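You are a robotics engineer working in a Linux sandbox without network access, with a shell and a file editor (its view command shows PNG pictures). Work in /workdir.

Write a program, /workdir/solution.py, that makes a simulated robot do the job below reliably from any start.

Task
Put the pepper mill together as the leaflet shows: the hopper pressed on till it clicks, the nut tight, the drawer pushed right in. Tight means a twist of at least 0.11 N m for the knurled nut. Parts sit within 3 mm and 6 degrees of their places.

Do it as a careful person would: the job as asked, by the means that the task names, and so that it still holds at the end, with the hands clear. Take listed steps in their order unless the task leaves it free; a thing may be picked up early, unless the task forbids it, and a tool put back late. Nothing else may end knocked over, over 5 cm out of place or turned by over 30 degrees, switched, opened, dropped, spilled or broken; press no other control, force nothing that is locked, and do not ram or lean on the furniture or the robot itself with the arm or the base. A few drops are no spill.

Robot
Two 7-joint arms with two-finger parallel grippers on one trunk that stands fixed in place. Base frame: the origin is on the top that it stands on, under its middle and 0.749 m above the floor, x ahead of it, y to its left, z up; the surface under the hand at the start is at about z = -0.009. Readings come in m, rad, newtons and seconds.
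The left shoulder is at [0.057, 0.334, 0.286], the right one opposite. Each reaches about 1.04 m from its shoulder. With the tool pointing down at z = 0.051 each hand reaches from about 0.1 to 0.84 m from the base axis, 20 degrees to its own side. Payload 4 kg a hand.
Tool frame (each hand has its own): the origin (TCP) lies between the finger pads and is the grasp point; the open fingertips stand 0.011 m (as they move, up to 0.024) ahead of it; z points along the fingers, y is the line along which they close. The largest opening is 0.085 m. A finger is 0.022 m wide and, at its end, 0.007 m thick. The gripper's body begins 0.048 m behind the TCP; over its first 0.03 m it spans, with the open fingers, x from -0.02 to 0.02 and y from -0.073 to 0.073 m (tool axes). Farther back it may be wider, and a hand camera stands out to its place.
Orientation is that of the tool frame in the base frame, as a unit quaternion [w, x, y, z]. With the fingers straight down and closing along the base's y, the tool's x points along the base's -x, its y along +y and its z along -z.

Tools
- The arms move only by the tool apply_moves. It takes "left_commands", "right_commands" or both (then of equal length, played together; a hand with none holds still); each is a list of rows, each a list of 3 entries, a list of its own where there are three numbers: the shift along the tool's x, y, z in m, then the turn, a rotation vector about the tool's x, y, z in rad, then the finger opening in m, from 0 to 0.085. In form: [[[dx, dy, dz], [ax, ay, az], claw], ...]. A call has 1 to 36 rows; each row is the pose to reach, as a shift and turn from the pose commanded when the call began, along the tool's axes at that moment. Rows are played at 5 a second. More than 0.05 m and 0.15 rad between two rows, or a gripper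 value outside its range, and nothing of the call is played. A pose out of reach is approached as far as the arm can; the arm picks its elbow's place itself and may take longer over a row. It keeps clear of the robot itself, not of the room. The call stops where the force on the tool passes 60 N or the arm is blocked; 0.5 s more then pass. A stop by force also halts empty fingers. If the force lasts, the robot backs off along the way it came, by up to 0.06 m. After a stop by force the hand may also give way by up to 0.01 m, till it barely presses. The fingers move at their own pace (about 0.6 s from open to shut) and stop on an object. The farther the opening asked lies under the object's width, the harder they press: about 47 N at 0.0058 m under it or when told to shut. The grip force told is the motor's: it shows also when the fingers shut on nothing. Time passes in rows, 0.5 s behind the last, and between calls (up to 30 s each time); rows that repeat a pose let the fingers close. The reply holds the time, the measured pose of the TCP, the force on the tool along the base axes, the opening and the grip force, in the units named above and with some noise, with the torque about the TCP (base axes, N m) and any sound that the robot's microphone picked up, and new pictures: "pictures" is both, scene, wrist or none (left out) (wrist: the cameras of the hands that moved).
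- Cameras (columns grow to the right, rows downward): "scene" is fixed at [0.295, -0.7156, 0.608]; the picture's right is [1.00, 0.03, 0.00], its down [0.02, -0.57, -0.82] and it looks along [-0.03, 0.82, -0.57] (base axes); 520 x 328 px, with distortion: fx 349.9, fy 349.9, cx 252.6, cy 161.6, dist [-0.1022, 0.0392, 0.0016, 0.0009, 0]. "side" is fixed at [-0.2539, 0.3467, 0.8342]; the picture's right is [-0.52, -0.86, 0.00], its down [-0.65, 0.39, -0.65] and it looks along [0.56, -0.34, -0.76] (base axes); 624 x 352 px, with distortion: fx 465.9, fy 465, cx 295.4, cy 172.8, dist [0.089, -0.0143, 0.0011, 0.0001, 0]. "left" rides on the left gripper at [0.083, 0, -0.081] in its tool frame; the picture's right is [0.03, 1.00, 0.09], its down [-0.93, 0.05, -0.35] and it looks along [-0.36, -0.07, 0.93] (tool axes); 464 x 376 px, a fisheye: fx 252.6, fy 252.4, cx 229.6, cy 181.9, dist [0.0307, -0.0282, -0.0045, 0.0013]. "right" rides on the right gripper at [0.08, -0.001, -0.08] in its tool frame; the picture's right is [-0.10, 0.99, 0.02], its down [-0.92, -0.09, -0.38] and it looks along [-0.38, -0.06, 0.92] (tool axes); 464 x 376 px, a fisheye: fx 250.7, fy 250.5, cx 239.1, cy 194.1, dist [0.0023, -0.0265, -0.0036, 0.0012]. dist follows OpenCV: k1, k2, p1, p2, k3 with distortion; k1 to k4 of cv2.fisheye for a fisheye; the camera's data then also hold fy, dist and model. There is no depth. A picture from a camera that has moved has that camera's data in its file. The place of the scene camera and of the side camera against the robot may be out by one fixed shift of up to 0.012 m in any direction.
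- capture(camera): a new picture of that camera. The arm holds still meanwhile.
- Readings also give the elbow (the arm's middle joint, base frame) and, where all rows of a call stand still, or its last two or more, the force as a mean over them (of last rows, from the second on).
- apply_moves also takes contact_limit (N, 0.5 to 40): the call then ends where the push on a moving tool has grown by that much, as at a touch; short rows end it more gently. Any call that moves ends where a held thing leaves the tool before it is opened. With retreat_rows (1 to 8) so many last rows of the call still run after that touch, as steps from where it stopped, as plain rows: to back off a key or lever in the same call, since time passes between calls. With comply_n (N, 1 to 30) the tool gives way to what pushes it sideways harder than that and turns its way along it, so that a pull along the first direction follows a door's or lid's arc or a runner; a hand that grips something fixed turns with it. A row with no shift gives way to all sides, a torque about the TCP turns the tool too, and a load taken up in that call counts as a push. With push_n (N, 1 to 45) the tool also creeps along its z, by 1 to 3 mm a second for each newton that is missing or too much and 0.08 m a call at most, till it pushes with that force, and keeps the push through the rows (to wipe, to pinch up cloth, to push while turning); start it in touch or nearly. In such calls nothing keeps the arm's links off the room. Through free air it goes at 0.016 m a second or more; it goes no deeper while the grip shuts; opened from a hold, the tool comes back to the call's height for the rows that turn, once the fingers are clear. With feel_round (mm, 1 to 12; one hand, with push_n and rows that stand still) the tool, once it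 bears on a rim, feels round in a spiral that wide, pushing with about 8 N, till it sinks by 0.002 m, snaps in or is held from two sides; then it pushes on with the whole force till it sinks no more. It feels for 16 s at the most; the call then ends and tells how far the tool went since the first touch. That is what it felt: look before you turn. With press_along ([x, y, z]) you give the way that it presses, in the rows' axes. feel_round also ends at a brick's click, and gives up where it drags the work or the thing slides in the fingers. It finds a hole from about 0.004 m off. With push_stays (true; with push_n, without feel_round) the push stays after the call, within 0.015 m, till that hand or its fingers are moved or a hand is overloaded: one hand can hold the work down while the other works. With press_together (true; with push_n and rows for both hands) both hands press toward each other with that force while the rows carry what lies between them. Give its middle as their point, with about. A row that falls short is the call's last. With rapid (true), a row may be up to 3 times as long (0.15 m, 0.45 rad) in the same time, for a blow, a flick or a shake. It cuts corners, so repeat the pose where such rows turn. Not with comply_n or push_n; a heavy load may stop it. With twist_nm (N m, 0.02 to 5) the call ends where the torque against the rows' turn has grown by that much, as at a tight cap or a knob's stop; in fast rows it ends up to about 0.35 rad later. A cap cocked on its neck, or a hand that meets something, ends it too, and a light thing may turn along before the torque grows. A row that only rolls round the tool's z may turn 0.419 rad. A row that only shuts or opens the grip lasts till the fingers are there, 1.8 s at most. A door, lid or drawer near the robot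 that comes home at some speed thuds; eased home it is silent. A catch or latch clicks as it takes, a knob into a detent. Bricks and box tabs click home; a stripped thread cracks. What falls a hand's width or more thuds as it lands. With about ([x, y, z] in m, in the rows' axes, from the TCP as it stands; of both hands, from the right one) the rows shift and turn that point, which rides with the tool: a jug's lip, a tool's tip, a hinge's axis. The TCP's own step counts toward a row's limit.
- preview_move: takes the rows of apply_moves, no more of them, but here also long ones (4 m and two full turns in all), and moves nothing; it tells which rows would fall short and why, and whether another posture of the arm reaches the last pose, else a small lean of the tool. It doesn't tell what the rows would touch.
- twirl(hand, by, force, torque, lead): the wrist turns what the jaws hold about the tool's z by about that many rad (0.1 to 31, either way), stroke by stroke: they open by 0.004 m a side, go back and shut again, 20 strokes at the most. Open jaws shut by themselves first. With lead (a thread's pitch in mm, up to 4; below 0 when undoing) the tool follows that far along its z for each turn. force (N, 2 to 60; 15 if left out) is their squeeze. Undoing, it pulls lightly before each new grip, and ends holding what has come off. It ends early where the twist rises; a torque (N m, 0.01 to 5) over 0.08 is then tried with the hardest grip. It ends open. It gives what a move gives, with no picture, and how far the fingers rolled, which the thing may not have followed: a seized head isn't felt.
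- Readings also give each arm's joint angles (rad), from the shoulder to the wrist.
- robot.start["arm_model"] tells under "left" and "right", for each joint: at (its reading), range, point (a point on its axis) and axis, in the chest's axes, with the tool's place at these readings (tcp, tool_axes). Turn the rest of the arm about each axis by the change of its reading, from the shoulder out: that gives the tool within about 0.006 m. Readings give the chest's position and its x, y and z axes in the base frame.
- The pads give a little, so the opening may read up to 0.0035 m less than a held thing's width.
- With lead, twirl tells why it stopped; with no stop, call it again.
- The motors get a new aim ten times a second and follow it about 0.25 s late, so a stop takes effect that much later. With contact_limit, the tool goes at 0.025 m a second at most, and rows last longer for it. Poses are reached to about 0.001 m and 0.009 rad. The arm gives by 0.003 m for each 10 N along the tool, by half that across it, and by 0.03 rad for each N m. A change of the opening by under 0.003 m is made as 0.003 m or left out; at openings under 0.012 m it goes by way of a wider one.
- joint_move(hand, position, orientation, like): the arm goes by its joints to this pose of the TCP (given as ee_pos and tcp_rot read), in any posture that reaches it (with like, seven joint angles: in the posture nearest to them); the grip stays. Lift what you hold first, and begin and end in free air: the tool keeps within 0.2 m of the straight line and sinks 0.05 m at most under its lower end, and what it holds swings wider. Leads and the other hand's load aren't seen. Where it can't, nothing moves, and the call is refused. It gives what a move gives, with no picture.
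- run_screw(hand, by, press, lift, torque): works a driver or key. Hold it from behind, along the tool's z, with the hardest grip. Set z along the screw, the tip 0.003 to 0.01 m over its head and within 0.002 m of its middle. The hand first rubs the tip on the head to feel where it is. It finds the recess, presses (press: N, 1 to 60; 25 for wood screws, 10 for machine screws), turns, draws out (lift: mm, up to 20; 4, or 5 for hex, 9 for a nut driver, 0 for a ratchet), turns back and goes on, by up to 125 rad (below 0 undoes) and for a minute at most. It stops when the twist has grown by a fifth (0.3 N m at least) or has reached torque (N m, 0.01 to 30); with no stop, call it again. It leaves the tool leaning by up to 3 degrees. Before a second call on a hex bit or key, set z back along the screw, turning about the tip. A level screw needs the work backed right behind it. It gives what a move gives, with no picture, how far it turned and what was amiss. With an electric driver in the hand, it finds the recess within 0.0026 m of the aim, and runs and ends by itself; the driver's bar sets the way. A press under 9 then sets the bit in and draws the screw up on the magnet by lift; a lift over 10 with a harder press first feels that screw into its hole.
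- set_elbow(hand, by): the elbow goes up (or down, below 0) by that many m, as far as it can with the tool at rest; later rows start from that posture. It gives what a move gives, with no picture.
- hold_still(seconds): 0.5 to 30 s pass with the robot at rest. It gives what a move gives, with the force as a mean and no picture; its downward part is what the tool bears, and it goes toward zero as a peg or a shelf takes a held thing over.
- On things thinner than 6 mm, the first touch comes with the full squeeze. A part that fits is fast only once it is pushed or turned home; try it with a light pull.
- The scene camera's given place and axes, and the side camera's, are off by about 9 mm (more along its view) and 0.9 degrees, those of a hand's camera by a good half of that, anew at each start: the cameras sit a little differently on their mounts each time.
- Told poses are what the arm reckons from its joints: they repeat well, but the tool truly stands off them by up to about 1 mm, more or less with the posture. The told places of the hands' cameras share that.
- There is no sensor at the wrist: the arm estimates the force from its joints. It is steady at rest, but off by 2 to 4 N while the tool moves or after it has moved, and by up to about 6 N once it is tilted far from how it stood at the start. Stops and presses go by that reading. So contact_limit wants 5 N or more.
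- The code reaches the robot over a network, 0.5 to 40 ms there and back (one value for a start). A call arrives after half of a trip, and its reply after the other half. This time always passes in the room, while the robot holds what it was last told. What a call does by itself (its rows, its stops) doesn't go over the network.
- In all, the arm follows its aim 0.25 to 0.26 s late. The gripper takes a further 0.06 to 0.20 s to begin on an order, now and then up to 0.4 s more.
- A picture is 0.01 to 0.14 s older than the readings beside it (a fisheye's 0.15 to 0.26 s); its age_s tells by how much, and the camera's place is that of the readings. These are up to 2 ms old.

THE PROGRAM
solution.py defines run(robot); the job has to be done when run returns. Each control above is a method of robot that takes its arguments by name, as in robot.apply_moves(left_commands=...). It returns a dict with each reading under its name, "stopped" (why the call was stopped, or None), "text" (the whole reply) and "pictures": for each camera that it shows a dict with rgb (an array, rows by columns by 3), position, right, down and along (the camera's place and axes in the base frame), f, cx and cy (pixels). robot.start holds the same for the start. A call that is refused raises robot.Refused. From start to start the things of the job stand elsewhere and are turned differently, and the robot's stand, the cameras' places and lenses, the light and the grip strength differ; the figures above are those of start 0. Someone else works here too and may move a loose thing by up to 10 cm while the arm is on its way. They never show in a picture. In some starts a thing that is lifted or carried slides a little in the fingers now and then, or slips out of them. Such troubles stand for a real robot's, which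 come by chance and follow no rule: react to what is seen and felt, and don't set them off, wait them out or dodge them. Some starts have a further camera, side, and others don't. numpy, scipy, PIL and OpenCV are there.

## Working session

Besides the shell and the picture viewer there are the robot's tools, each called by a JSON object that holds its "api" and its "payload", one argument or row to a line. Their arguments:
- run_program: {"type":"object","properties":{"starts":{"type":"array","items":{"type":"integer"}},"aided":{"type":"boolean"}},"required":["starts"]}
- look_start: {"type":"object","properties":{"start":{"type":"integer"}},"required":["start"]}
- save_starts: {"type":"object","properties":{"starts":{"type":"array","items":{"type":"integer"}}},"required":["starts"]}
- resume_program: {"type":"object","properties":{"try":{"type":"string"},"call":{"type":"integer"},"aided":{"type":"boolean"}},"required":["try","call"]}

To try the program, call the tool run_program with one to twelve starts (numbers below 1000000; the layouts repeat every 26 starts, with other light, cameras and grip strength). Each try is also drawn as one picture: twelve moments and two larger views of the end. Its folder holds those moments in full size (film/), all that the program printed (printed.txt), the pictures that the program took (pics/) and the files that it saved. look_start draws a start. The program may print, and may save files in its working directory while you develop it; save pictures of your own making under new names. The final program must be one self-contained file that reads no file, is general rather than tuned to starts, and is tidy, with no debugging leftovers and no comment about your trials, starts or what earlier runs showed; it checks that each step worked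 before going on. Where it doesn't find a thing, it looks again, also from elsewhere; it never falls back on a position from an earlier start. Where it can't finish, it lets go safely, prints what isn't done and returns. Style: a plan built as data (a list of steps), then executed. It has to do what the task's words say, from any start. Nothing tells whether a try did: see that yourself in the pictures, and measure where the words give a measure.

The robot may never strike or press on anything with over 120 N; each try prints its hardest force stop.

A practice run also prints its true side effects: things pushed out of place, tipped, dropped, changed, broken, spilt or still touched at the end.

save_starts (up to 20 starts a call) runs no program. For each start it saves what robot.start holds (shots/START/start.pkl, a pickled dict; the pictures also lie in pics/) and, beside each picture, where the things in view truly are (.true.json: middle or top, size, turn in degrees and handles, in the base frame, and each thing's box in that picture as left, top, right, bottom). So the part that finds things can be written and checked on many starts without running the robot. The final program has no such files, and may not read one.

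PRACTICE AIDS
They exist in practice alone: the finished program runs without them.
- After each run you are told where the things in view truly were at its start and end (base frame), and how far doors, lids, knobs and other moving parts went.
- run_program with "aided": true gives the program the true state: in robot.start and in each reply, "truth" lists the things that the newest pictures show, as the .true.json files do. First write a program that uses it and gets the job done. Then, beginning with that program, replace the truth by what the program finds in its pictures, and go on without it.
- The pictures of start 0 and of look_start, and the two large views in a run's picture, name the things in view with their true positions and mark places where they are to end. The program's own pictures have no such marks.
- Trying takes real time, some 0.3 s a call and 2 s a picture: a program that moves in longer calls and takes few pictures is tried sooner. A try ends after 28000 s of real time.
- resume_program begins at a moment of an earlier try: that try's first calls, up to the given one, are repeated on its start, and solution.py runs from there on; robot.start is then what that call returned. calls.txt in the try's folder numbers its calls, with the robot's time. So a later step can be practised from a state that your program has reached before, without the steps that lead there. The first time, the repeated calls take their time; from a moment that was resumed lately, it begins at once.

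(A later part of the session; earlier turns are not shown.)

```bash
cd /workdir/dev; dmesg 2>/dev/null | tail -5; cat /sys/fs/cgroup/memory.events 2>/dev/null; cat src/10_geometry.py src/50_scene.py
```

```text
"""Puts a pepper mill together with two arms, by sight and by touch.

The hand cameras survey the table, the parts are measured by fitting edge models to the
pictures, and the steps of PLAN (at the end of the file) are carried out and checked one by one.
Lengths are in m, angles in rad, and a pose is a 4 x 4 matrix in the base frame.
"""
import contextlib
import copy
import functools
import itertools
import operator
from dataclasses import dataclass, replace

import cv2
import numpy as np
from scipy import linalg, ndimage, spatial
from scipy.spatial.transform import Rotation

UP = np.array([0.0, 0.0, 1.0])
FIRST, SECOND = operator.itemgetter(0), operator.itemgetter(1)


class Setback(Exception):
    """A step did not work out; it may be tried again."""


class Refusal(Setback):
    """The robot would not carry out a call."""


# ---------------------------------------------------------------------------- geometry

def wrap(angle):
    return (angle + np.pi) % (2 * np.pi) - np.pi


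def length(v):
    return np.linalg.norm(v, axis=-1)


def unit(v):
    return v / (length(v)[..., None] + 1e-12)


def level(angle):
    """The horizontal unit vector with this bearing."""
    return np.stack([np.cos(angle), np.sin(angle), np.zeros_like(angle, float)], -1)


def bearing(v):
    return np.arctan2(v[..., 1], v[..., 0])


def middle_of(points):
    return (points.min(0) + points.max(0)) / 2


def around(count):
    return np.arange(count) * 2 * np.pi / count


def rotation(vector):
    vector = np.array(vector, float)
    return Rotation.from_rotvec(vector.reshape(-1, 3)).as_matrix().reshape(vector.shape + (3,))


def about(axis, angle):
    """Rotations about a coordinate axis (0, 1, 2)."""
    return rotation(np.multiply.outer(angle, np.eye(3)[axis]))


def pose(position=(0, 0, 0), axes=np.eye(3)):
    position, axes = np.asarray(position, float), np.asarray(axes)
    out = np.zeros(np.broadcast_shapes(position.shape[:-1], axes.shape[:-2]) + (4, 4))
    out[..., :3, :3], out[..., :3, 3], out[..., 3, 3] = axes, position, 1
    return out


def place_of(frame):
    return frame[..., :3, 3]


def yaw_of(frame):
    return bearing(frame[..., :3, 0])


def tilt_of(frame):
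    return np.arccos(np.clip(frame[..., 2, 2], -1, 1))


def carry(frame, points):
    """Points (n, 3) given in a frame, or in each of many frames, in the frame's parent."""
    return np.asarray(points) @ np.swapaxes(frame[..., :3, :3], -1, -2) + frame[..., None, :3, 3]


def shifted(frame, shift):
    return pose(place_of(frame) + shift, frame[..., :3, :3])


def spun(frame, angle):
    """The frame turned about its own z axis."""
    return frame @ pose(axes=about(2, angle))


def step_between(start, end):
    """Shift and rotation vector that lead from one pose to another, in the first one's axes."""
    change = np.linalg.inv(start) @ end
    return place_of(change), Rotation.from_matrix(change[..., :3, :3]).as_rotvec()


def straight(start, end, stride=0.04):
    """Poses along the straight way from start (left out) to end."""
    shift, turn = step_between(start, end)
    count = int(max(1, np.ceil(length(shift) / stride), np.ceil(length(turn) / 0.13)))
    share = np.arange(1, count + 1)[:, None] / count
    return start @ pose(share * shift, rotation(share * turn))


@dataclass
class Solid:
    """A box about a frame's origin whose upright edges are rounded, if need be to a cylinder."""
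    frame: np.ndarray
    half: tuple
    rounding: float = 0.0

    def moved(self, frame, scale=1.0):
        return Solid(frame @ pose(place_of(self.frame) * scale, self.frame[:3, :3]),
                     np.multiply(self.half, scale), self.rounding * scale)

    def distance(self, points):
        local = np.abs((points - place_of(self.frame)) @ self.frame[:3, :3]) - self.half
        x, y, z = local[..., 0] + self.rounding, local[..., 1] + self.rounding, local[..., 2]
        side = np.hypot(x.clip(0), y.clip(0)) + np.maximum(x, y).clip(None, 0) - self.rounding
        return np.hypot(side.clip(0), z.clip(0)) + np.maximum(side, z).clip(None, 0)


def rod(start, end, radius):
    start, end = np.asarray(start, float), np.asarray(end, float)
    axes = Rotation.align_vectors([end - start], [UP])[0].as_matrix()
    return Solid(pose((start + end) / 2, axes), (radius, radius, length(end - start) / 2), radius)


def clearance(solids, centres, radii):
    """The least gap between balls (..., n, 3) and any of the solids, up to 0.05 m."""
    points = centres.reshape(-1, 3)
    gaps, squares = np.ones(len(points)), (points * points).sum(1)
    for solid in solids:
        middle, reach = place_of(solid.frame), length(solid.half) + np.max(radii) + 0.05
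        near = np.nonzero(squares - points @ (2 * middle) < reach ** 2 - middle @ middle)[0]
        if len(near):
            gaps[near] = np.minimum(gaps[near], solid.distance(points[near]))
    return (gaps.reshape(centres.shape[:-1]) - radii).min(-1).clip(None, 0.05)


# ---------------------------------------------------------------------------- the scene

GAUGE_SPREAD = np.r_[MOUNT_SPREAD, MOUNT_SPREAD, 0.01, 0.04]
SURE = 0.19  # the least merit of a part that is found anew
FAINT = (NUT, CRANK, SPINDLE)  # the edges of bright steel hardly show from close by


class Scene:
    """What is known of the table: its height, the parts' size and poses, and what is in the way."""

    def __init__(self, fixed):
        self.gauge = np.r_[np.zeros(13), 1.0]  # the two cameras' mounts, the table's height, the size
        self.known = np.diag(GAUGE_SPREAD ** -2.0)
        self.fixed, self.boards, self.clutter, self.overview = list(fixed), [], None, []
        self.places = {}  # the poses of the things on the table
        self.mounted = {}  # the poses of the parts in the mill, in the case's frame
        self.lost = {}  # the last known poses of the parts that have to be looked for
        self.hints = {}  # for each part, the best match that was too poor to trust

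    @property
    def table(self):
        return self.gauge[12]

    @property
    def size(self):
        return self.gauge[13]

    def solids_of(self, kind):
        frames = {kind: self.places[kind]}
        if kind is CASE:
            frames.update({part: self.places[CASE] @ seat for part, seat in self.mounted.items()})
        return [solid.moved(frame, self.size) for part, frame in frames.items() for solid in part.shape.solids]

    def solids(self, *but):
        kinds = [kind for kind in self.places if kind.part not in [each.part for each in but]]
        return self.fixed + self.boards + [solid for kind in kinds for solid in self.solids_of(kind)]

    def within(self, form):
        return pose(place_of(form.within) * self.size, form.within[:3, :3])

    def pose_of(self, form):
        """The pose of the part that lies on the table in this form."""
        return self.places[form] @ self.within(form)

    def points_of(self, kind, frame=None):
        return carry(self.places[kind] if frame is None else frame, kind.shape.points * self.size)

    def in_mill(self, x=0.0, z=0.0, turn=0.0):
        """A pose given in the case's frame, in mm at the usual size."""
        return spun(self.places[CASE] @ pose(np.array([x, 0, z]) * MM * self.size), turn)

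    def study(self, views):
        """Works out the cameras' mounts and all that stands on the table from views over it."""
        self.known, self.places, self.overview = np.diag(GAUGE_SPREAD ** -2.0), {}, views
        self.known[:12, :12], points = calibrate(views, self.gauge[:12])
        self.boards, chart = find_boards(points), None
        for kind in ON_THE_TABLE:
            chart = chart or self.chart(kind, views, (0.45, 0, 0), 0.72)
            if self.search([kind], chart) and kind in (LID, CASE):
                self.places[kind] = self.fit(kind.shape, self.places[kind], views, 0.01, learn=True)[0]
                chart = None
        self.clutter = Clutter(views, self.table, self.solids())

    def set_table(self, height):
        """Takes in the table's height as it was felt, which also fixes the cameras' depth."""
        weight = np.eye(14)[12] / 0.0004 ** 2
        self.known += np.diag(weight)
        self.gauge += np.linalg.solve(self.known, weight * (height - self.table))
        for frame in self.places.values():
            frame[2, 3] = self.table

    def fit(self, shape, frame, views, reach=0.006, free=(0, 1, 5), axes=np.eye(3),
            learn=False, blockers=()):
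        """Moves a shape's pose till its outline lies on edges of the pictures.

        Returns the pose and the share of the outline that does. `free` picks from the three shifts
        and three turns along `axes`; with `learn`, the gauge is adjusted too.
        """
        change, before, support = np.zeros(6), self.gauge.copy(), 0.0
        spread = np.where(np.isin(range(6), free), [0.01] * 3 + [0.2] * 3, 1e-6)
        prior = linalg.block_diag(np.diag(spread ** -2.0), *[self.known] * learn)

        def moved():
            return pose(place_of(frame) + axes @ change[:3] + UP * (self.table - before[12]),
                        rotation(axes @ change[3:]) @ frame[:3, :3])

        def misses():
            now = moved()
            return np.concatenate([((view.project(carry(now, points * self.size)) - edge) * across).sum(1)
                                   for view, points, edge, across in found])

        for share in (1, 1, 0.7, 0.5, 0.35, 0.25, 0.15, 0, 0):
            found, clarity, widths = [], [], []
            for view in views:
                now = moved()
                points, directions, sharp = shape.outline(carry(np.linalg.inv(now), [view.place])[0] / self.size)
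                spots = carry(now, points * self.size)
                pixels = view.project(spots)
                keep = (sample(view.usable, pixels) > 0.99) & in_sight(spots, view.place, blockers, 0.3)
                if keep.sum() < 8:
                    continue
                along = unit(view.project(spots + 1e-4 * directions @ now[:3, :3].T) - pixels)
                across = np.where(sharp[:, None], along[:, ::-1] * (1, -1), along)[keep]
                width = max(1.0, share * reach * view.focal[0] / length(view.place - spots.mean(0)))
                offset, clear = view.edges_near(pixels[keep], across, width)
                found.append((view, points[keep], pixels[keep] + offset[:, None] * across, across))
                clarity.append(clear)
                widths.append(np.full(len(clear), width))
            if not found:
                self.gauge[:] = before
                return frame, 0.0
            miss, jacobian = slopes(misses, [change] + [self.gauge] * learn)
            weights = np.concatenate(clarity) / (1 + (miss / np.concatenate(widths)) ** 2) ** 2
            weighted, support = jacobian.T * weights, weights.mean()
            known = prior + weighted @ jacobian
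            step = np.linalg.solve(known, prior @ np.r_[change, self.gauge - before][:len(prior)] + weighted @ miss)
            change -= step[:6]
            self.gauge[:len(step) - 6] -= step[6:]
        if learn:
            self.known = np.linalg.inv(np.linalg.inv(known)[6:, 6:])
        return moved(), support

    def vacant(self, kind, points):
        """Which points lie clear of all known things but this one."""
        return clearance(self.solids(kind), points[..., None, :], 0.007) > 0

    def likeness(self, kind, frame, views, strict=True):
        """How well the tones at a pose are those of this kind of part, from 0 to 1.

        Unless `strict`, the tones that should not show there are not asked for.
        """
        score = 1.0
        for points, tone, shows in self.looks_of(kind).patches:
            points = carry(frame, points * self.size)
            tones, seen = tones_at(views, points)
            share = tones[:, tone] * seen / (seen.sum() + 1e-9)
            score *= share.sum() if shows else 1 - strict * share[self.vacant(kind, points)].sum()
        return score

    def candidates(self, kind, chart, count):
        """The upright poses at which a chart's tones are most like those of this kind of part."""
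        vacant = self.vacant(kind, chart.cells + 0.004 * UP)
        best, best_yaw = np.zeros(vacant.shape), np.zeros(vacant.shape)
        for yaw in np.arange(0, 2 * np.pi / kind.sides, 0.16) if kind.sides else [0.0]:
            score = 1.0
            for points, tone, shows in self.looks_of(kind).patches:
                share = chart.mean_over(points @ about(2, yaw).T * self.size, tone, vacant)
                score = score * (share if shows else 1 - share)
            best_yaw[score > best] = yaw
            best = np.maximum(best, score)
        peaks = (best == ndimage.maximum_filter(best, 11)) & (best > 0.05)
        peaks &= vacant & (chart.layer(0)[1] > 0.1)
        if CASE in self.places:
            peaks &= length(chart.cells - place_of(self.places[CASE])) < 0.85
        return pose(chart.cells[peaks], about(2, best_yaw[peaks]))[np.argsort(-best[peaks])[:count]]

    def past_mill(self, kind, views):
        """The views without what the mill hides of another part."""
        if kind is CASE or CASE not in self.places:
            return views
        return [view.without(self.points_of(CASE)) for view in views]

    def chart(self, kind, views, middle, half):
        return Chart(self.past_mill(kind, views), (middle[0], middle[1], self.table), half)

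    def looks_of(self, kind):
        return MILL if kind is CASE and HOPPER in self.mounted else kind

    def measure(self, kind, guess, views, strict=False, **options):
        """A part's pose near a guess, and the merit of that match."""
        blockers = self.solids_of(CASE)[3 * (kind is CASE):] if CASE in self.places else ()
        frame, support = self.fit(self.looks_of(kind).shape, guess, views, blockers=blockers, **options)
        return frame, support * self.likeness(kind, frame, self.past_mill(kind, views), strict)

    def pinpoint(self, kind, guess, views, learn=False):
        """Like measure, but from several guesses, since an outline may settle on the wrong edges."""
        found = [self.measure(kind, guess, views, reach=reach) for reach in (0.006, 0.002)]
        for nearby in max(found, key=SECOND)[0] @ pose(0.006 * level(around(4))):
            found.append(self.measure(kind, nearby, views, reach=0.002))
        return self.measure(kind, max(found, key=SECOND)[0], views, reach=0.002, learn=learn)

    def views_on(self, point, views):
        """Those of the views that show a point, the steepest first."""
        weights = {view: tones_at([view], point)[1] for view in views
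                   if in_sight(point[None], view.place, self.fixed + self.boards, 0.4)[0]}
        return sorted(filter(weights.get, weights), key=weights.get, reverse=True)

    def matches(self, forms, chart, count=5):
        """The likeliest poses on a chart of a part in any of these forms: (merit, form, pose), best first."""
        found, mill = [], self.solids_of(CASE) if CASE in self.places else []
        for form in forms:
            if form is STAND and BLOCK in self.places:
                continue
            middle = form.patches[0][0].mean(0)
            for guess in self.candidates(form, chart, count):
                views = self.views_on(place_of(guess) + 0.01 * UP, chart.views)[:4]
                if views:
                    turns = spun(guess @ pose(middle), around(form.guesses)) @ pose(-middle)
                    frame, merit = max((self.measure(form, each, views, strict=True) for each in turns), key=SECOND)
                    merit *= (1 if form in ON_THE_TABLE else 0.92) * len(views[:2]) / len(chart.views[:2])
                    if form is CASE or clearance(mill, self.points_of(form, frame), 0) > -0.006:
                        found.append((merit, form, frame))
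        note("search", forms[0].name, [sorted((round(m, 2) for m, f, _ in found if f is g), reverse=True)[:3 if len(forms) == 1 else 2] for g in forms])  # DEBUG
        return sorted(found, key=FIRST, reverse=True)

    def search(self, forms, chart, least=SURE, count=5):
        """Notes the best match on a chart, if it is good enough; tells whether it is."""
        merit, form, frame = (self.matches(forms, chart, count) or [(0, None, None)])[0]
        if merit < least:
            if form:
                self.hints[form.part] = frame
            return False
        if form.guesses == 1 and form in self.places:  # of the turns that look alike, keep the one it had
            turn = yaw_of(self.places[form]) - yaw_of(frame)
            frame = spun(frame, turn - wrap(form.sides * turn) / max(form.sides, 1))
        self.forget(form.part)
        self.places[form] = frame
        return True

    def form_of(self, kind):
        return next((form for form in kind.forms if form in self.places), None)

    def settle_nut(self, views):
        """Tells from close views how the nut lies: on its side, it shows its knurl on top."""
        foot = place_of(self.places.pop(self.form_of(NUT)))
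        turn = stripes(views, foot + 0.0185 * UP)
        guesses = ([(NUT, 0), (NUT_UPSIDE_DOWN, 0)] if turn is None
                   else [(NUT_ON_ITS_SIDE, turn), (NUT_ON_ITS_SIDE, turn + np.pi)])
        found = [(*self.measure(form, spun(pose(foot), yaw), views), form) for form, yaw in guesses]
        note("  settle", [(KEY[k], round(np.degrees(yaw_of(f))), round(s, 2)) for f, s, k in found])  # DEBUG
        frame, _, form = max(found, key=SECOND)
        self.places[form] = frame
        return form

    def forget(self, kind):
        self.lost.pop(kind, None)
        for form in [kind, *kind.forms]:
            self.places.pop(form, None)

    def track(self, kind, views):
        """Brings a part's pose up to date, also if it has been moved; tells whether it is seen."""
        frame, merit = self.pinpoint(kind, self.places[kind], views)
        note("track", kind.name, len(views), round(merit, 2), (frame - self.places[kind])[:2, 3] * 1000)  # DEBUG
        if merit < SURE and self.search([kind], self.chart(kind, views, place_of(frame), 0.17)):
            return True
        if merit < (0.04 if kind.part in FAINT else 0.12):
            return False
        self.places[kind] = frame
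        return True

    def lintel_shade(self, frame, views):
        """How much darker a case's face is under the drawer's lintel than over it; None if unseen."""
        spots = [(39, y, z) for z in (45.5, 47.5, 36, 38.5) for y in range(-21, 22, 3)]
        spots = carry(frame, np.array(spots) * MM * self.size)
        return shade(*np.split(spots, 2), [
            view for view in views if unit(view.place - spots.mean(0)) @ frame[:3, 0] > 0.33
            and in_sight(spots, view.place, self.solids(CASE), 0.3).all()])

    def spindle_in_block(self, views):
        """Whether the spindle's dark cone shows on the block."""
        top, cone = (carry(self.places[BLOCK], disc(0, 21, radius) * self.size) for radius in (23, 8))
        return (shade(top, cone, views) or 0) > 0.22


class Chart:
    """The tones of some views, laid out over a square of the table at any height."""
    STEP = 0.002

    def __init__(self, views, middle, half):
        ticks = np.arange(-half, half, self.STEP)
        self.cells = np.stack(np.meshgrid(ticks, ticks, [0], indexing="ij"), -1)[:, :, 0] + middle
        self.views, self.layers = views, {}

    def layer(self, height):
        height = round(height, 3)
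        if height not in self.layers:
            self.layers[height] = tones_at(self.views, self.cells + height * UP)
        return self.layers[height]

    def mean_over(self, points, tone, mask):
        """For each cell, the mean of a tone over these level points round it."""
        steps = np.round(points[:, :2] / self.STEP).astype(int)
        reach = np.abs(steps).max()
        kernel = np.zeros((2 * reach + 1,) * 2, np.float32)
        np.add.at(kernel, tuple((steps + reach).T), 1 / len(points))
        return cv2.filter2D(np.float32(self.layer(points[0, 2])[0][..., tone] * mask), -1, kernel)


def shade(light, dark, views):
    """How much darker some points show than others; None if no view shows them all."""
    shades = []
    for view in views:
        pixels = view.project(light), view.project(dark)
        if sample(view.usable, np.vstack(pixels)).min() > 0.99:
            first, second = (sample(view.rgb.mean(-1), each).mean() + 2 for each in pixels)
            shades.append(np.log(first / second))
    return np.median(shades) if shades else None


def stripes(views, middle):
    """The bearing of the knurl's lines on a level patch about a point; None if it shows none."""
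    grid, turns = np.mgrid[-9:9.1:0.5, -9:9.1:0.5, 0:1].T[0], around(36)[:18]
    window, ripple = np.exp(-0.5 * (length(grid) / 4) ** 2), np.zeros(len(turns))
    phases = np.multiply.outer(grid @ level(turns + np.pi / 2).T, 2 * np.pi / np.array([2.6, 3, 3.5, 4.1]))
    for view in views:
        light = np.log(sample(np.float32(view.rgb.mean(-1)), view.project(middle + grid * MM)) + 6)
        fine = (light - blur(light, 2)).clip(-0.1, 0.1) * window / window.sum()
        ripple += np.abs(np.tensordot(fine, np.exp(1j * phases))).max(1) / len(views)
    note("  stripes", round(ripple.max() - np.median(ripple), 4))  # DEBUG
    return turns[ripple.argmax()] if ripple.max() - np.median(ripple) > 0.007 else None


def find_boards(points):
    """Solids for the leaflets, which show as steeply sloping planes among the matched points."""
    boards, chance = [], np.random.default_rng(0)
    points = points[points[:, 2] > 0.015]
    while len(points) > 30 and len(boards) < 3:
        seeds = points[chance.integers(len(points), size=(3, 4000))]
        normals = unit(np.cross(seeds[1] - seeds[0], seeds[2] - seeds[0]))
        steep = np.abs(np.abs(normals[:, 2]) - 0.5) < 0.2
        normals, seeds = normals[steep], seeds[0, steep]
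        offsets = points - seeds[:, None]
        near = (np.abs(np.einsum("ijk,ik->ij", offsets, normals)) < 0.005) & (length(offsets) < 0.42)
        if not len(near):
            break
        on = points[near[(near @ (1 + 3 * (points[:, 2] > 0.12))).argmax()]]
        normal = np.linalg.svd(on - on.mean(0), full_matrices=False)[2][2]
        normal = normal * np.sign(normal[2])
        sideways = unit(np.cross(UP, normal))
        on = on[np.argsort(on @ sideways)]
        on = max(np.split(on, np.nonzero(np.diff(on @ sideways) > 0.1)[0] + 1), key=len)
        if (on[:, 2] > 0.1).sum() < 15:
            break
        left, right = np.percentile(on @ sideways, (0.5, 99.5))
        upward = np.cross(normal, sideways)
        middle = on.mean(0) + upward * (0.145 - on[:, 2].mean()) / upward[2]
        middle += sideways * ((left + right) / 2 - middle @ sideways) - 0.05 * normal
        half = (right - left) / 2 + np.clip(0.42 - (right - left), 0.03, 0.12)
        boards.append(Solid(pose(middle, np.column_stack([sideways, upward, normal])),
                            (half, 0.16 / upward[2], 0.054)))
        points = points[boards[-1].distance(points) > 0.02]
    return boards


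class Clutter:
    """The rough room taken by things that are not known solids, and by whatever may stand well
    outside the stretch of table that the known things span, walls included."""
    STEP, CORNER = 0.01, np.array([-0.5, -1.0, 0.0])
    frame, half = pose(), (2, 2, 2)

    def __init__(self, views, table, solids):
        feet = np.array([place_of(solid.frame)[:2] for solid in solids if solid.frame[2, 3] < 0.2])
        self.sides = spatial.ConvexHull(feet, qhull_options="QJ").equations
        cells = np.moveaxis(np.indices((180, 200, 1)), 0, -1)[:, :, 0] * self.STEP + self.CORNER
        low, high = feet.min(0) - 0.14, np.maximum(feet.max(0), (0.7, 0)) + 0.14
        walled = ((cells[..., :2] < low) | (cells[..., :2] > high)).any(-1)
        heights = np.maximum(0.4 * (self.outside(cells) > 0.2), walled)
        standing = (heights == 0) & (tones_at(views, cells)[1] > 0.01)
        for height in (0.0, 0.05):
            standing &= clearance(solids, (cells + height * UP)[:, :, None], 0.018 + 0.4 * height) > 0
        for height in np.arange(0.005, 0.14, 0.02):
            standing &= tones_at(views, cells + (table + height) * UP)[0][..., BARE] < 0.3
            heights[standing] = height + 0.015
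        filled = np.arange(60) * self.STEP < heights[..., None]
        self.gaps = (ndimage.distance_transform_edt(~filled) - 0.5) * self.STEP
        self.gaps -= 0.2 * self.STEP * ndimage.distance_transform_edt(filled)

    def outside(self, points):
        return (points[..., :2] @ self.sides[:, :2].T + self.sides[:, 2]).max(-1)

    def spots(self, table, step, beyond):
        """Places on a grid over the known stretch of table, reaching this far beyond it."""
        spots = np.mgrid[-0.2:1.1:step, -0.9:0.9:step, table:table + 0.5].reshape(3, -1).T
        return spots[self.outside(spots) < beyond]

    def distance(self, points):
        indices = np.moveaxis((points - self.CORNER) / self.STEP, -1, 0)
        return ndimage.map_coordinates(self.gaps, indices, order=1, mode="nearest")
```

```bash
cd /workdir/dev; cat src/20_arm.py src/40_shapes.py
```

```text
# ---------------------------------------------------------------------------- the arms

UPPER_ARM, FOREARM, WRIST_TO_TCP = 0.4208, 0.3143, 0.3095
WIDE_OPEN = 0.085
CAMERA = (0.082, 0, -0.08)
OPEN_AIR = (0.5, 0, 0.55)
PARKED = np.array([0.0, 0.0, 0.0, 0.9, 0.0, 1.2, 0.0])
TRUNK = [rod((0, 0, -0.02), (0, 0, 0.06), 0.053),
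         Solid(pose((-0.026, 0, 0.09)), (0.095, 0.032, 0.032), 0.005),
         rod((-0.01, 0, 0.1), (-0.23, 0, 1.0), 0.02)]


def fingertips(opening):
    """How far the fingertips stand ahead of the TCP: the fingers swing on links."""
    link = 0.0571
    return 0.0238 - link * (1 - np.sqrt(1 - (opening / 2 / link - 0.106) ** 2))


def hand_balls(opening):
    """Balls (x, y, z, radius) in the tool frame that cover the hand, its camera and the wrist."""
    tip, half = fingertips(opening), opening / 2
    side = [(x, half + 0.005, tip - back, 0.007) for x in (-0.005, 0.005)
            for back in (0.006, 0.018, 0.03)]
    side += [(0, half + 0.012, tip - 0.046, 0.016), (0, 0.033 + half * 0.55, tip - 0.068, 0.02),
             (0, 0.044 + half * 0.25, -0.078, 0.021), (0, 0.012, -0.087, 0.036),
             (0.056, 0.024, -0.165, 0.028)]
    middle = [(0, 0, -0.115, 0.042), (0, 0, -0.145, 0.043), (0, 0, -0.18, 0.046),
              (0, 0, -0.22, 0.048), (0, 0, -0.26, 0.052), (0, 0, -0.31, 0.06),
              (0.087, 0, -0.092, 0.022), (0.055, 0, -0.1, 0.014), (-0.044, 0, -0.105, 0.027)]
    return np.array(side + [(x, -y, z, r) for x, y, z, r in side] + middle)


def hand_axes(heading, lean=0.0, toward=0.0):
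    """Fingers down and the camera on the heading's side; then the fingers lean toward a bearing."""
    tip = -np.asarray(lean)[..., None] * level(np.asarray(toward) + np.pi / 2)
    return rotation(tip) @ about(2, heading) @ np.diag([1.0, -1.0, -1.0])


class Arm:
    """One arm: its readings, its elbow-up kinematics and its moves.

    Postures are seven angles counted about +z and +y of the upright arm; `signs` turns them into
    the robot's own joint angles.
    """

    def __init__(self, rig, name):
        self.rig, self.name = rig, name
        self.side = 1 if name == "left" else -1
        self.signs = np.array([-self.side, 1, self.side, 1, self.side, 1, self.side])
        foot = rig.model[name]["point"][0]
        self.shoulder = np.array([foot[0], foot[1], 0.0]) + rig.readings["chest position"]
        self.claw = min(self.width, WIDE_OPEN)
        self.load = np.zeros((0, 4))

    def reading(self, what):
        return np.array(self.rig.readings[f"{self.name}_{what}"])

    @property
    def tool(self):
        axes = Rotation.from_quat(np.roll(self.reading("tcp_rot"), -1)).as_matrix()
        return pose(self.reading("ee_pos"), axes)

    @property
    def width(self):
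        return float(self.reading("width"))

    @property
    def posture(self):
        return self.reading("joint angles") * self.signs

    def solve(self, tools):
        """Postures for tool poses, and how far each stays from its joints' ends (below 0: out)."""
        wrist = place_of(tools) - WRIST_TO_TCP * tools[..., :3, 2] - self.shoulder
        fold = (length(wrist) ** 2 - UPPER_ARM ** 2 - FOREARM ** 2) / (2 * UPPER_ARM * FOREARM)
        elbow = np.arccos(np.clip(fold, np.cos(2.5), np.cos(0.3)))
        swing = bearing(wrist)
        lift = (np.arctan2(length(wrist[..., :2]), wrist[..., 2])
                - np.arctan2(FOREARM * np.sin(elbow), UPPER_ARM + FOREARM * np.cos(elbow)))
        rest = about(1, -lift - elbow) @ about(2, -swing) @ tools[..., :3, :3] @ about(2, np.pi)
        twist = wrap(2 * bearing(rest[..., 2])) / 2
        rest = about(2, -twist) @ rest
        bend = np.arctan2(rest[..., 0, 2], rest[..., 2, 2])
        roll = np.arctan2(rest[..., 1, 0], rest[..., 1, 1])
        margin = np.min([(fold - np.cos(2.5)) * 2, (np.cos(0.3) - fold) * 2, 2.0 - np.abs(bend),
                         2.95 - np.abs(roll), 2.9 - np.abs(swing)], 0)
        return np.stack([swing, lift, 0 * lift, elbow, twist, bend, roll], -1), margin

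    def links(self, postures):
        """The elbow, the wrist and the tool's pose in these postures."""
        axes, joints = np.eye(3), [self.shoulder]
        for pair, reach in enumerate((UPPER_ARM, FOREARM, WRIST_TO_TCP)):
            axes = axes @ about(2, postures[..., 2 * pair]) @ about(1, postures[..., 2 * pair + 1])
            joints.append(joints[-1] + reach * axes[..., 2])
        return joints[1], joints[2], pose(joints[3], axes @ about(2, postures[..., 6] + np.pi))

    def column(self):
        """The arm's upright part, with the berth that the robot keeps round it."""
        foot = self.shoulder * (1, 1, 0)
        return [rod(foot - 0.02 * UP, self.shoulder + 0.05 * UP, 0.057),
                Solid(pose(foot), (0.052, 0.052, 0.01)),
                rod(self.shoulder - 0.06 * UP, self.shoulder + 0.06 * UP, 0.068)]

    def solids(self, tool=None, radius=0.06):
        """The arm above its column, as it stands or with the tool in another pose."""
        elbow = self.reading("elbow") if tool is None else self.links(self.solve(tool)[0])[0]
        palm, wrist = carry(self.tool if tool is None else tool, [-0.05 * UP, -WRIST_TO_TCP * UP])
        return [rod(self.shoulder, elbow, radius), rod(elbow, wrist, radius), rod(wrist, palm, 0.06)]

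    def balls(self, tools, opening):
        """Centres and radii of balls that cover the hand, its load and the arm in each pose."""
        balls = np.vstack([hand_balls(opening), self.load])
        elbow, wrist, _ = self.links(self.solve(tools)[0])
        upper_arm = np.linspace(elbow, self.shoulder, 5, axis=-2)[..., 1:3, :]
        forearm = np.linspace(elbow, wrist, 5, endpoint=False, axis=-2)
        return (np.concatenate([carry(tools, balls[:, :3]), upper_arm, forearm], -2),
                np.r_[balls[:, 3], [0.055] * 7])

    def room(self, tools, solids, opening=None):
        return clearance(solids, *self.balls(tools, self.width if opening is None else opening))

    def rows(self, shifts, turns, **options):
        rows = [[list(map(float, s)), list(map(float, t)), float(self.claw)]
                for s, t in zip(shifts, turns)]
        return self.rig.call("apply_moves", **{self.name + "_commands": rows}, **options)

    def follow(self, tools, **options):
        """Plays a run of poses; tells whether something stopped it."""
        for first in range(0, len(tools), 22):
            if self.rows(*step_between(self.tool, tools[first:first + 22]), **options)["stopped"]:
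                return True
            if not self.is_at(tools[first:first + 22][-1], 0.008, 0.018):
                return first + 22 < len(tools)
        return False

    def is_at(self, tool, within, within_turn):
        shift, turn = step_between(self.tool, tool)
        return length(shift) < within and length(turn) < within_turn

    def line(self, tool, stride=0.04, **options):
        """Goes straight to a pose. Empty fingers that spring back stop a call too; it is then repeated."""
        stopped = self.follow(straight(self.tool, tool, stride), **options)
        if "left the tool" in str(self.rig.reply["stopped"]) and not len(self.load):
            return self.follow(straight(self.tool, tool, stride), **options)
        return stopped

    def nudge(self, shift, stride=0.04, **options):
        return self.line(shifted(self.tool, shift), stride, **options)

    def creep(self, tool, stride=0.002, limit=7):
        """Goes slowly toward a pose; tells whether it touched something on the way."""
        return self.line(tool, stride, contact_limit=limit)

    def home_in(self, tool, back=UP):
        """Comes up to a pose in shorter and shorter steps, each of which takes out the last one's error."""
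        for gap in (0.008, 0.004, 0.002, 0.0):
            if self.creep(shifted(tool, gap * back), 0.005, 9):
                raise Setback(f"the {self.name} hand touched something too early")

    def rest(self, count=1, **options):
        return self.rows(np.zeros((count, 3)), np.zeros((count, 3)), **options)

    def fingers(self, opening):
        self.claw = float(np.clip(opening, 0, WIDE_OPEN))
        self.rest()

    def swing_path(self, start, end):
        """Tool poses along the even sweep of the joints between two postures."""
        for count in range(1, 200):
            tools = self.links(np.linspace(start, end, count + 1))[2]
            shift, turn = step_between(tools[:-1], tools[1:])
            if length(shift).max() < 0.04 and length(turn).max() < 0.13:
                break
        return tools[1:]

    def climb(self, tool, height, solids):
        """Where the way up from a pose ends, and the room that it lacks; it slants to pass the robot's body."""
        feet = np.array([arm.shoulder for arm in self.rig.arms] + [np.zeros(3)])
        away = unit(min((place_of(tool) - feet) * (1, 1, 0), key=length))
        wanted, options = min(self.room(tool, solids), 0.01) - 0.002, []
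        for slant in (0.0, 0.35, 0.9):
            top = shifted(tool, max(0, height - tool[2, 3]) * (UP + slant * away))
            posture, margin = self.solve(top)
            top = self.links(posture)[2] if margin < 0 else top
            lack = max(0, wanted - self.room(straight(tool, top, 0.03), solids).min())
            options.append((top, lack + 0.002 * slant * (lack > 0)))
            if not lack:
                break
        return min(options, key=SECOND)

    def route(self, goal, solids):
        """The first two legs of the lowest roomy way to a pose: up and across, to go down from there."""
        start, best = self.tool, (np.inf, None)
        for height, folded in itertools.chain(((h, False) for h in np.arange(0, 0.5, 0.04)),
                                              ((h, True) for h in (0.2, 0.3, 0.42))):
            ends, lacks = map(np.array, zip(*(self.climb(tool, height, solids) for tool in (start, goal))))
            stops = list(self.solve(ends)[0])
            if folded:
                stops[1:1] = [np.array([q[0], 0, 0, 1.5, 0, 1.6, q[6]]) for q in stops]
            across = np.concatenate([self.swing_path(a, b) for a, b in zip(stops, stops[1:])])
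            across[-1] = ends[1]
            lack = max(0, 0.025 - self.room(across, solids).min()) + lacks.sum()
            if lack < best[0] - 0.002:
                best = lack, (straight(start, ends[0], 0.03), across)
            if not lack:
                break
        if best[0] > 0.02: note("  cramped", self.name, round(best[0], 3), start[:3, 3], goal[:3, 3])  # DEBUG
        return best[1]

    def sag(self, posture):
        return length(self.links(posture)[0] - self.reading("elbow"))

    def straighten(self, tool, solids):
        """In free air: brings the arm to its elbow-up posture for this pose if it has strayed."""
        posture = self.solve(tool)[0]
        stray = np.abs(posture - self.posture)
        if self.sag(posture) < 0.08 and stray[2] < 0.5 and stray[4:].max() < 1.2 and self.is_at(tool, 0.015, 0.05):
            return
        if self.sag(posture) > 0.13 or stray.max() > 1: note("  stray", self.name, round(self.sag(posture), 3), stray, self.reading("elbow"))  # DEBUG
        raised = shifted(tool, np.outer(np.arange(0, 0.1, 0.02), UP))
        roomy = (self.room(raised, solids) > 0.04) & (self.solve(raised)[1] > 0)
        if roomy.argmax():
            tool = raised[roomy.argmax()]
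            self.line(tool)
        quaternion = np.roll(Rotation.from_matrix(tool[:3, :3]).as_quat(), 1)
        for place in (place_of(tool), place_of(tool) + 0.08 * UP, (place_of(tool) + OPEN_AIR) / 2):
            with contextlib.suppress(Refusal):
                self.rig.call("joint_move", hand=self.name, position=place.tolist(),
                              orientation=quaternion.tolist(), like=(posture * self.signs).tolist())
                return
            with contextlib.suppress(Refusal):
                self.rig.call("set_elbow", hand=self.name, by=0.1)
            note("  refused", self.name, round(self.sag(posture), 3), posture - self.posture)  # DEBUG
        if not self.is_at(tool, 0.03, 0.1):
            raise Setback(f"the {self.name} arm found no way")

    def travel(self, goal, solids):
        """Goes to a pose through free air."""
        rise, across = self.route(goal, solids)
        if not self.is_at(rise[-1], 0.002, 0.02) and self.follow(rise):
            raise Setback(f"the {self.name} hand was stopped on its way up")
        swing = np.ptp(self.solve(across)[0][:, 0])
        for stretch in np.array_split(across, min(len(across), int(max(len(across) / 10, swing / 0.7)) + 1)):
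            self.follow(np.concatenate([straight(self.tool, stretch[0]), stretch[1:]]))
            if self.rig.reply["stopped"]:
                raise Setback(f"the {self.name} hand was stopped: {self.rig.reply['stopped']}")
            self.straighten(stretch[-1], solids)
        if self.line(goal, 0.03) or not self.is_at(goal, 0.006, 0.04):
            note("  short", *step_between(self.tool, goal), self.reading("contact_force"), self.solve(goal))  # DEBUG
            raise Setback(f"the {self.name} hand did not get to its place")

    def park(self, solids):
        if np.abs(self.solve(self.tool)[0] - PARKED)[:4].max() > 0.2 or self.sag(PARKED) > 0.15:
            posture = PARKED.copy()
            posture[6] = np.clip(self.solve(self.tool)[0][6], -2, 2)
            self.travel(self.links(posture)[2], solids)


class Rig:
    """The robot, its newest readings and its two arms."""

    def __init__(self, robot):
        self.robot, self.reply, self.model = robot, robot.start, robot.start["arm_model"]
        self.readings = dict(robot.start)
        self.arms = [Arm(self, "left"), Arm(self, "right")]
        self.heard = ""

    def call(self, control, **arguments):
        try:
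            self.reply = getattr(self.robot, control)(**arguments)
        except self.robot.Refused as refusal:
            CALLS[0] += 1  # DEBUG
            raise Refusal(f"{control} was refused: {refusal}") from refusal
        self.readings.update(self.reply)
        self.heard += str(self.reply.get("heard", ""))
        logged(self, control)  # DEBUG
        for arm in self.arms:
            if len(arm.load) and arm.width < arm.claw + 0.002:
                arm.load = arm.load[:0]
                raise Setback(f"the part slipped out of the {arm.name} hand")
        return self.reply

    def other(self, arm):
        return self.arms[arm is self.arms[0]]

    def fixed_solids(self):
        return TRUNK + self.arms[0].column() + self.arms[1].column()



# ---------------------------------------------------------------------------- edge models

MM = 0.001


class Shape:
    """Solids, points of their sharp edges (each with the edge's direction) and rings of points
    on their round faces (each with its normal)."""

    def __init__(self, solids=(), edges=(), rings=()):
        self.solids = list(solids)
        self.edges, self.rings = np.reshape(edges, (-1, 2, 3)), np.reshape(rings, (-1, 60, 2, 3))

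    def __add__(self, other):
        return Shape(self.solids + other.solids, np.vstack([self.edges, other.edges]),
                     np.vstack([self.rings, other.rings]))

    def moved(self, frame):
        axes, shift = frame[:3, :3], np.array([place_of(frame), np.zeros(3)])
        return Shape([solid.moved(frame) for solid in self.solids],
                     self.edges @ axes.T + shift, self.rings @ axes.T + shift)

    def at(self, x=0, z=0, axes=np.eye(3)):
        return self.moved(pose((x * MM, 0, z * MM), axes))

    @property
    def points(self):
        return np.vstack([self.edges[:, 0], self.rings[:, ::10, 0].reshape(-1, 3)])

    def outline(self, eye):
        """The points that show as edges from this eye, their directions, and which are sharp."""
        facing = ((eye - self.rings[:, :, 0]) * self.rings[:, :, 1]).sum(-1) > 0
        joined = length(self.rings - np.roll(self.rings, 1, 0))[..., 0] < 0.004
        rim = (facing != np.roll(facing, 1, 1)) | (facing != np.roll(facing, 1, 0)) & joined
        marks = np.vstack([self.edges, self.rings[rim]])
        shown = np.nonzero(in_sight(marks[:, 0], eye, self.solids))[0]
        return marks[shown, 0], marks[shown, 1], shown < len(self.edges)


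def in_sight(points, eye, solids, reach=0.12):
    ray = points[:, None] + unit(eye - points)[:, None] * np.geomspace(MM, reach, 30)[:, None]
    return clearance(solids, ray, 0) > -0.0004


def box(xs, width, zs):
    """A box, in mm; with no depth or no height, a rectangle drawn on another shape."""
    low, high = np.array([xs, (-width / 2, width / 2), zs]).T * MM
    size, edges = high - low, []
    for axis in np.nonzero(size)[0]:
        count = int(size[axis] / 0.004) + 1
        shares = [(0, 1) if extent else (0,) for extent in size]
        shares[axis] = (np.arange(count) + 0.5) / count
        edges += [(low + size * share, np.eye(3)[axis]) for share in itertools.product(*shares)]
    return Shape([Solid(pose(low + size / 2), size / 2)] if size.all() else [], edges)


def circle(radius, z):
    turn = around(int(14 + 1.2 * radius))
    return Shape(edges=np.stack([(radius * level(turn) + z * UP) * MM, level(turn + np.pi / 2)], 1))


def turned(*profile):
    """The round faces of a turned part; its profile is given as (radius, z) in mm, going up."""
    solids, rings, outward = [], [], level(around(60))
    for (r0, z0), (r1, z1) in zip(profile, profile[1:]):
        solids.append(rod(z0 * MM * UP, z1 * MM * UP, min(r0, r1) * MM))
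        count = int(np.hypot(r1 - r0, z1 - z0) / 3) + 1
        for share in (np.arange(count) + 0.5) / count:
            points = (r0 + share * (r1 - r0)) * outward + (z0 + share * (z1 - z0)) * UP
            rings.append(np.stack([points * MM, unit((z1 - z0) * outward + (r0 - r1) * UP)], 1))
    return Shape(solids, rings=rings)


def drum(radius, z0, z1):
    return turned((radius, z0), (radius, z1)) + circle(radius, z0) + circle(radius, z1)


def dome(radius, z0, z1):
    arc = np.linspace(0, 1.2, 6)
    return turned(*zip(radius * np.cos(arc), z0 + (z1 - z0) * np.sin(arc)))
```

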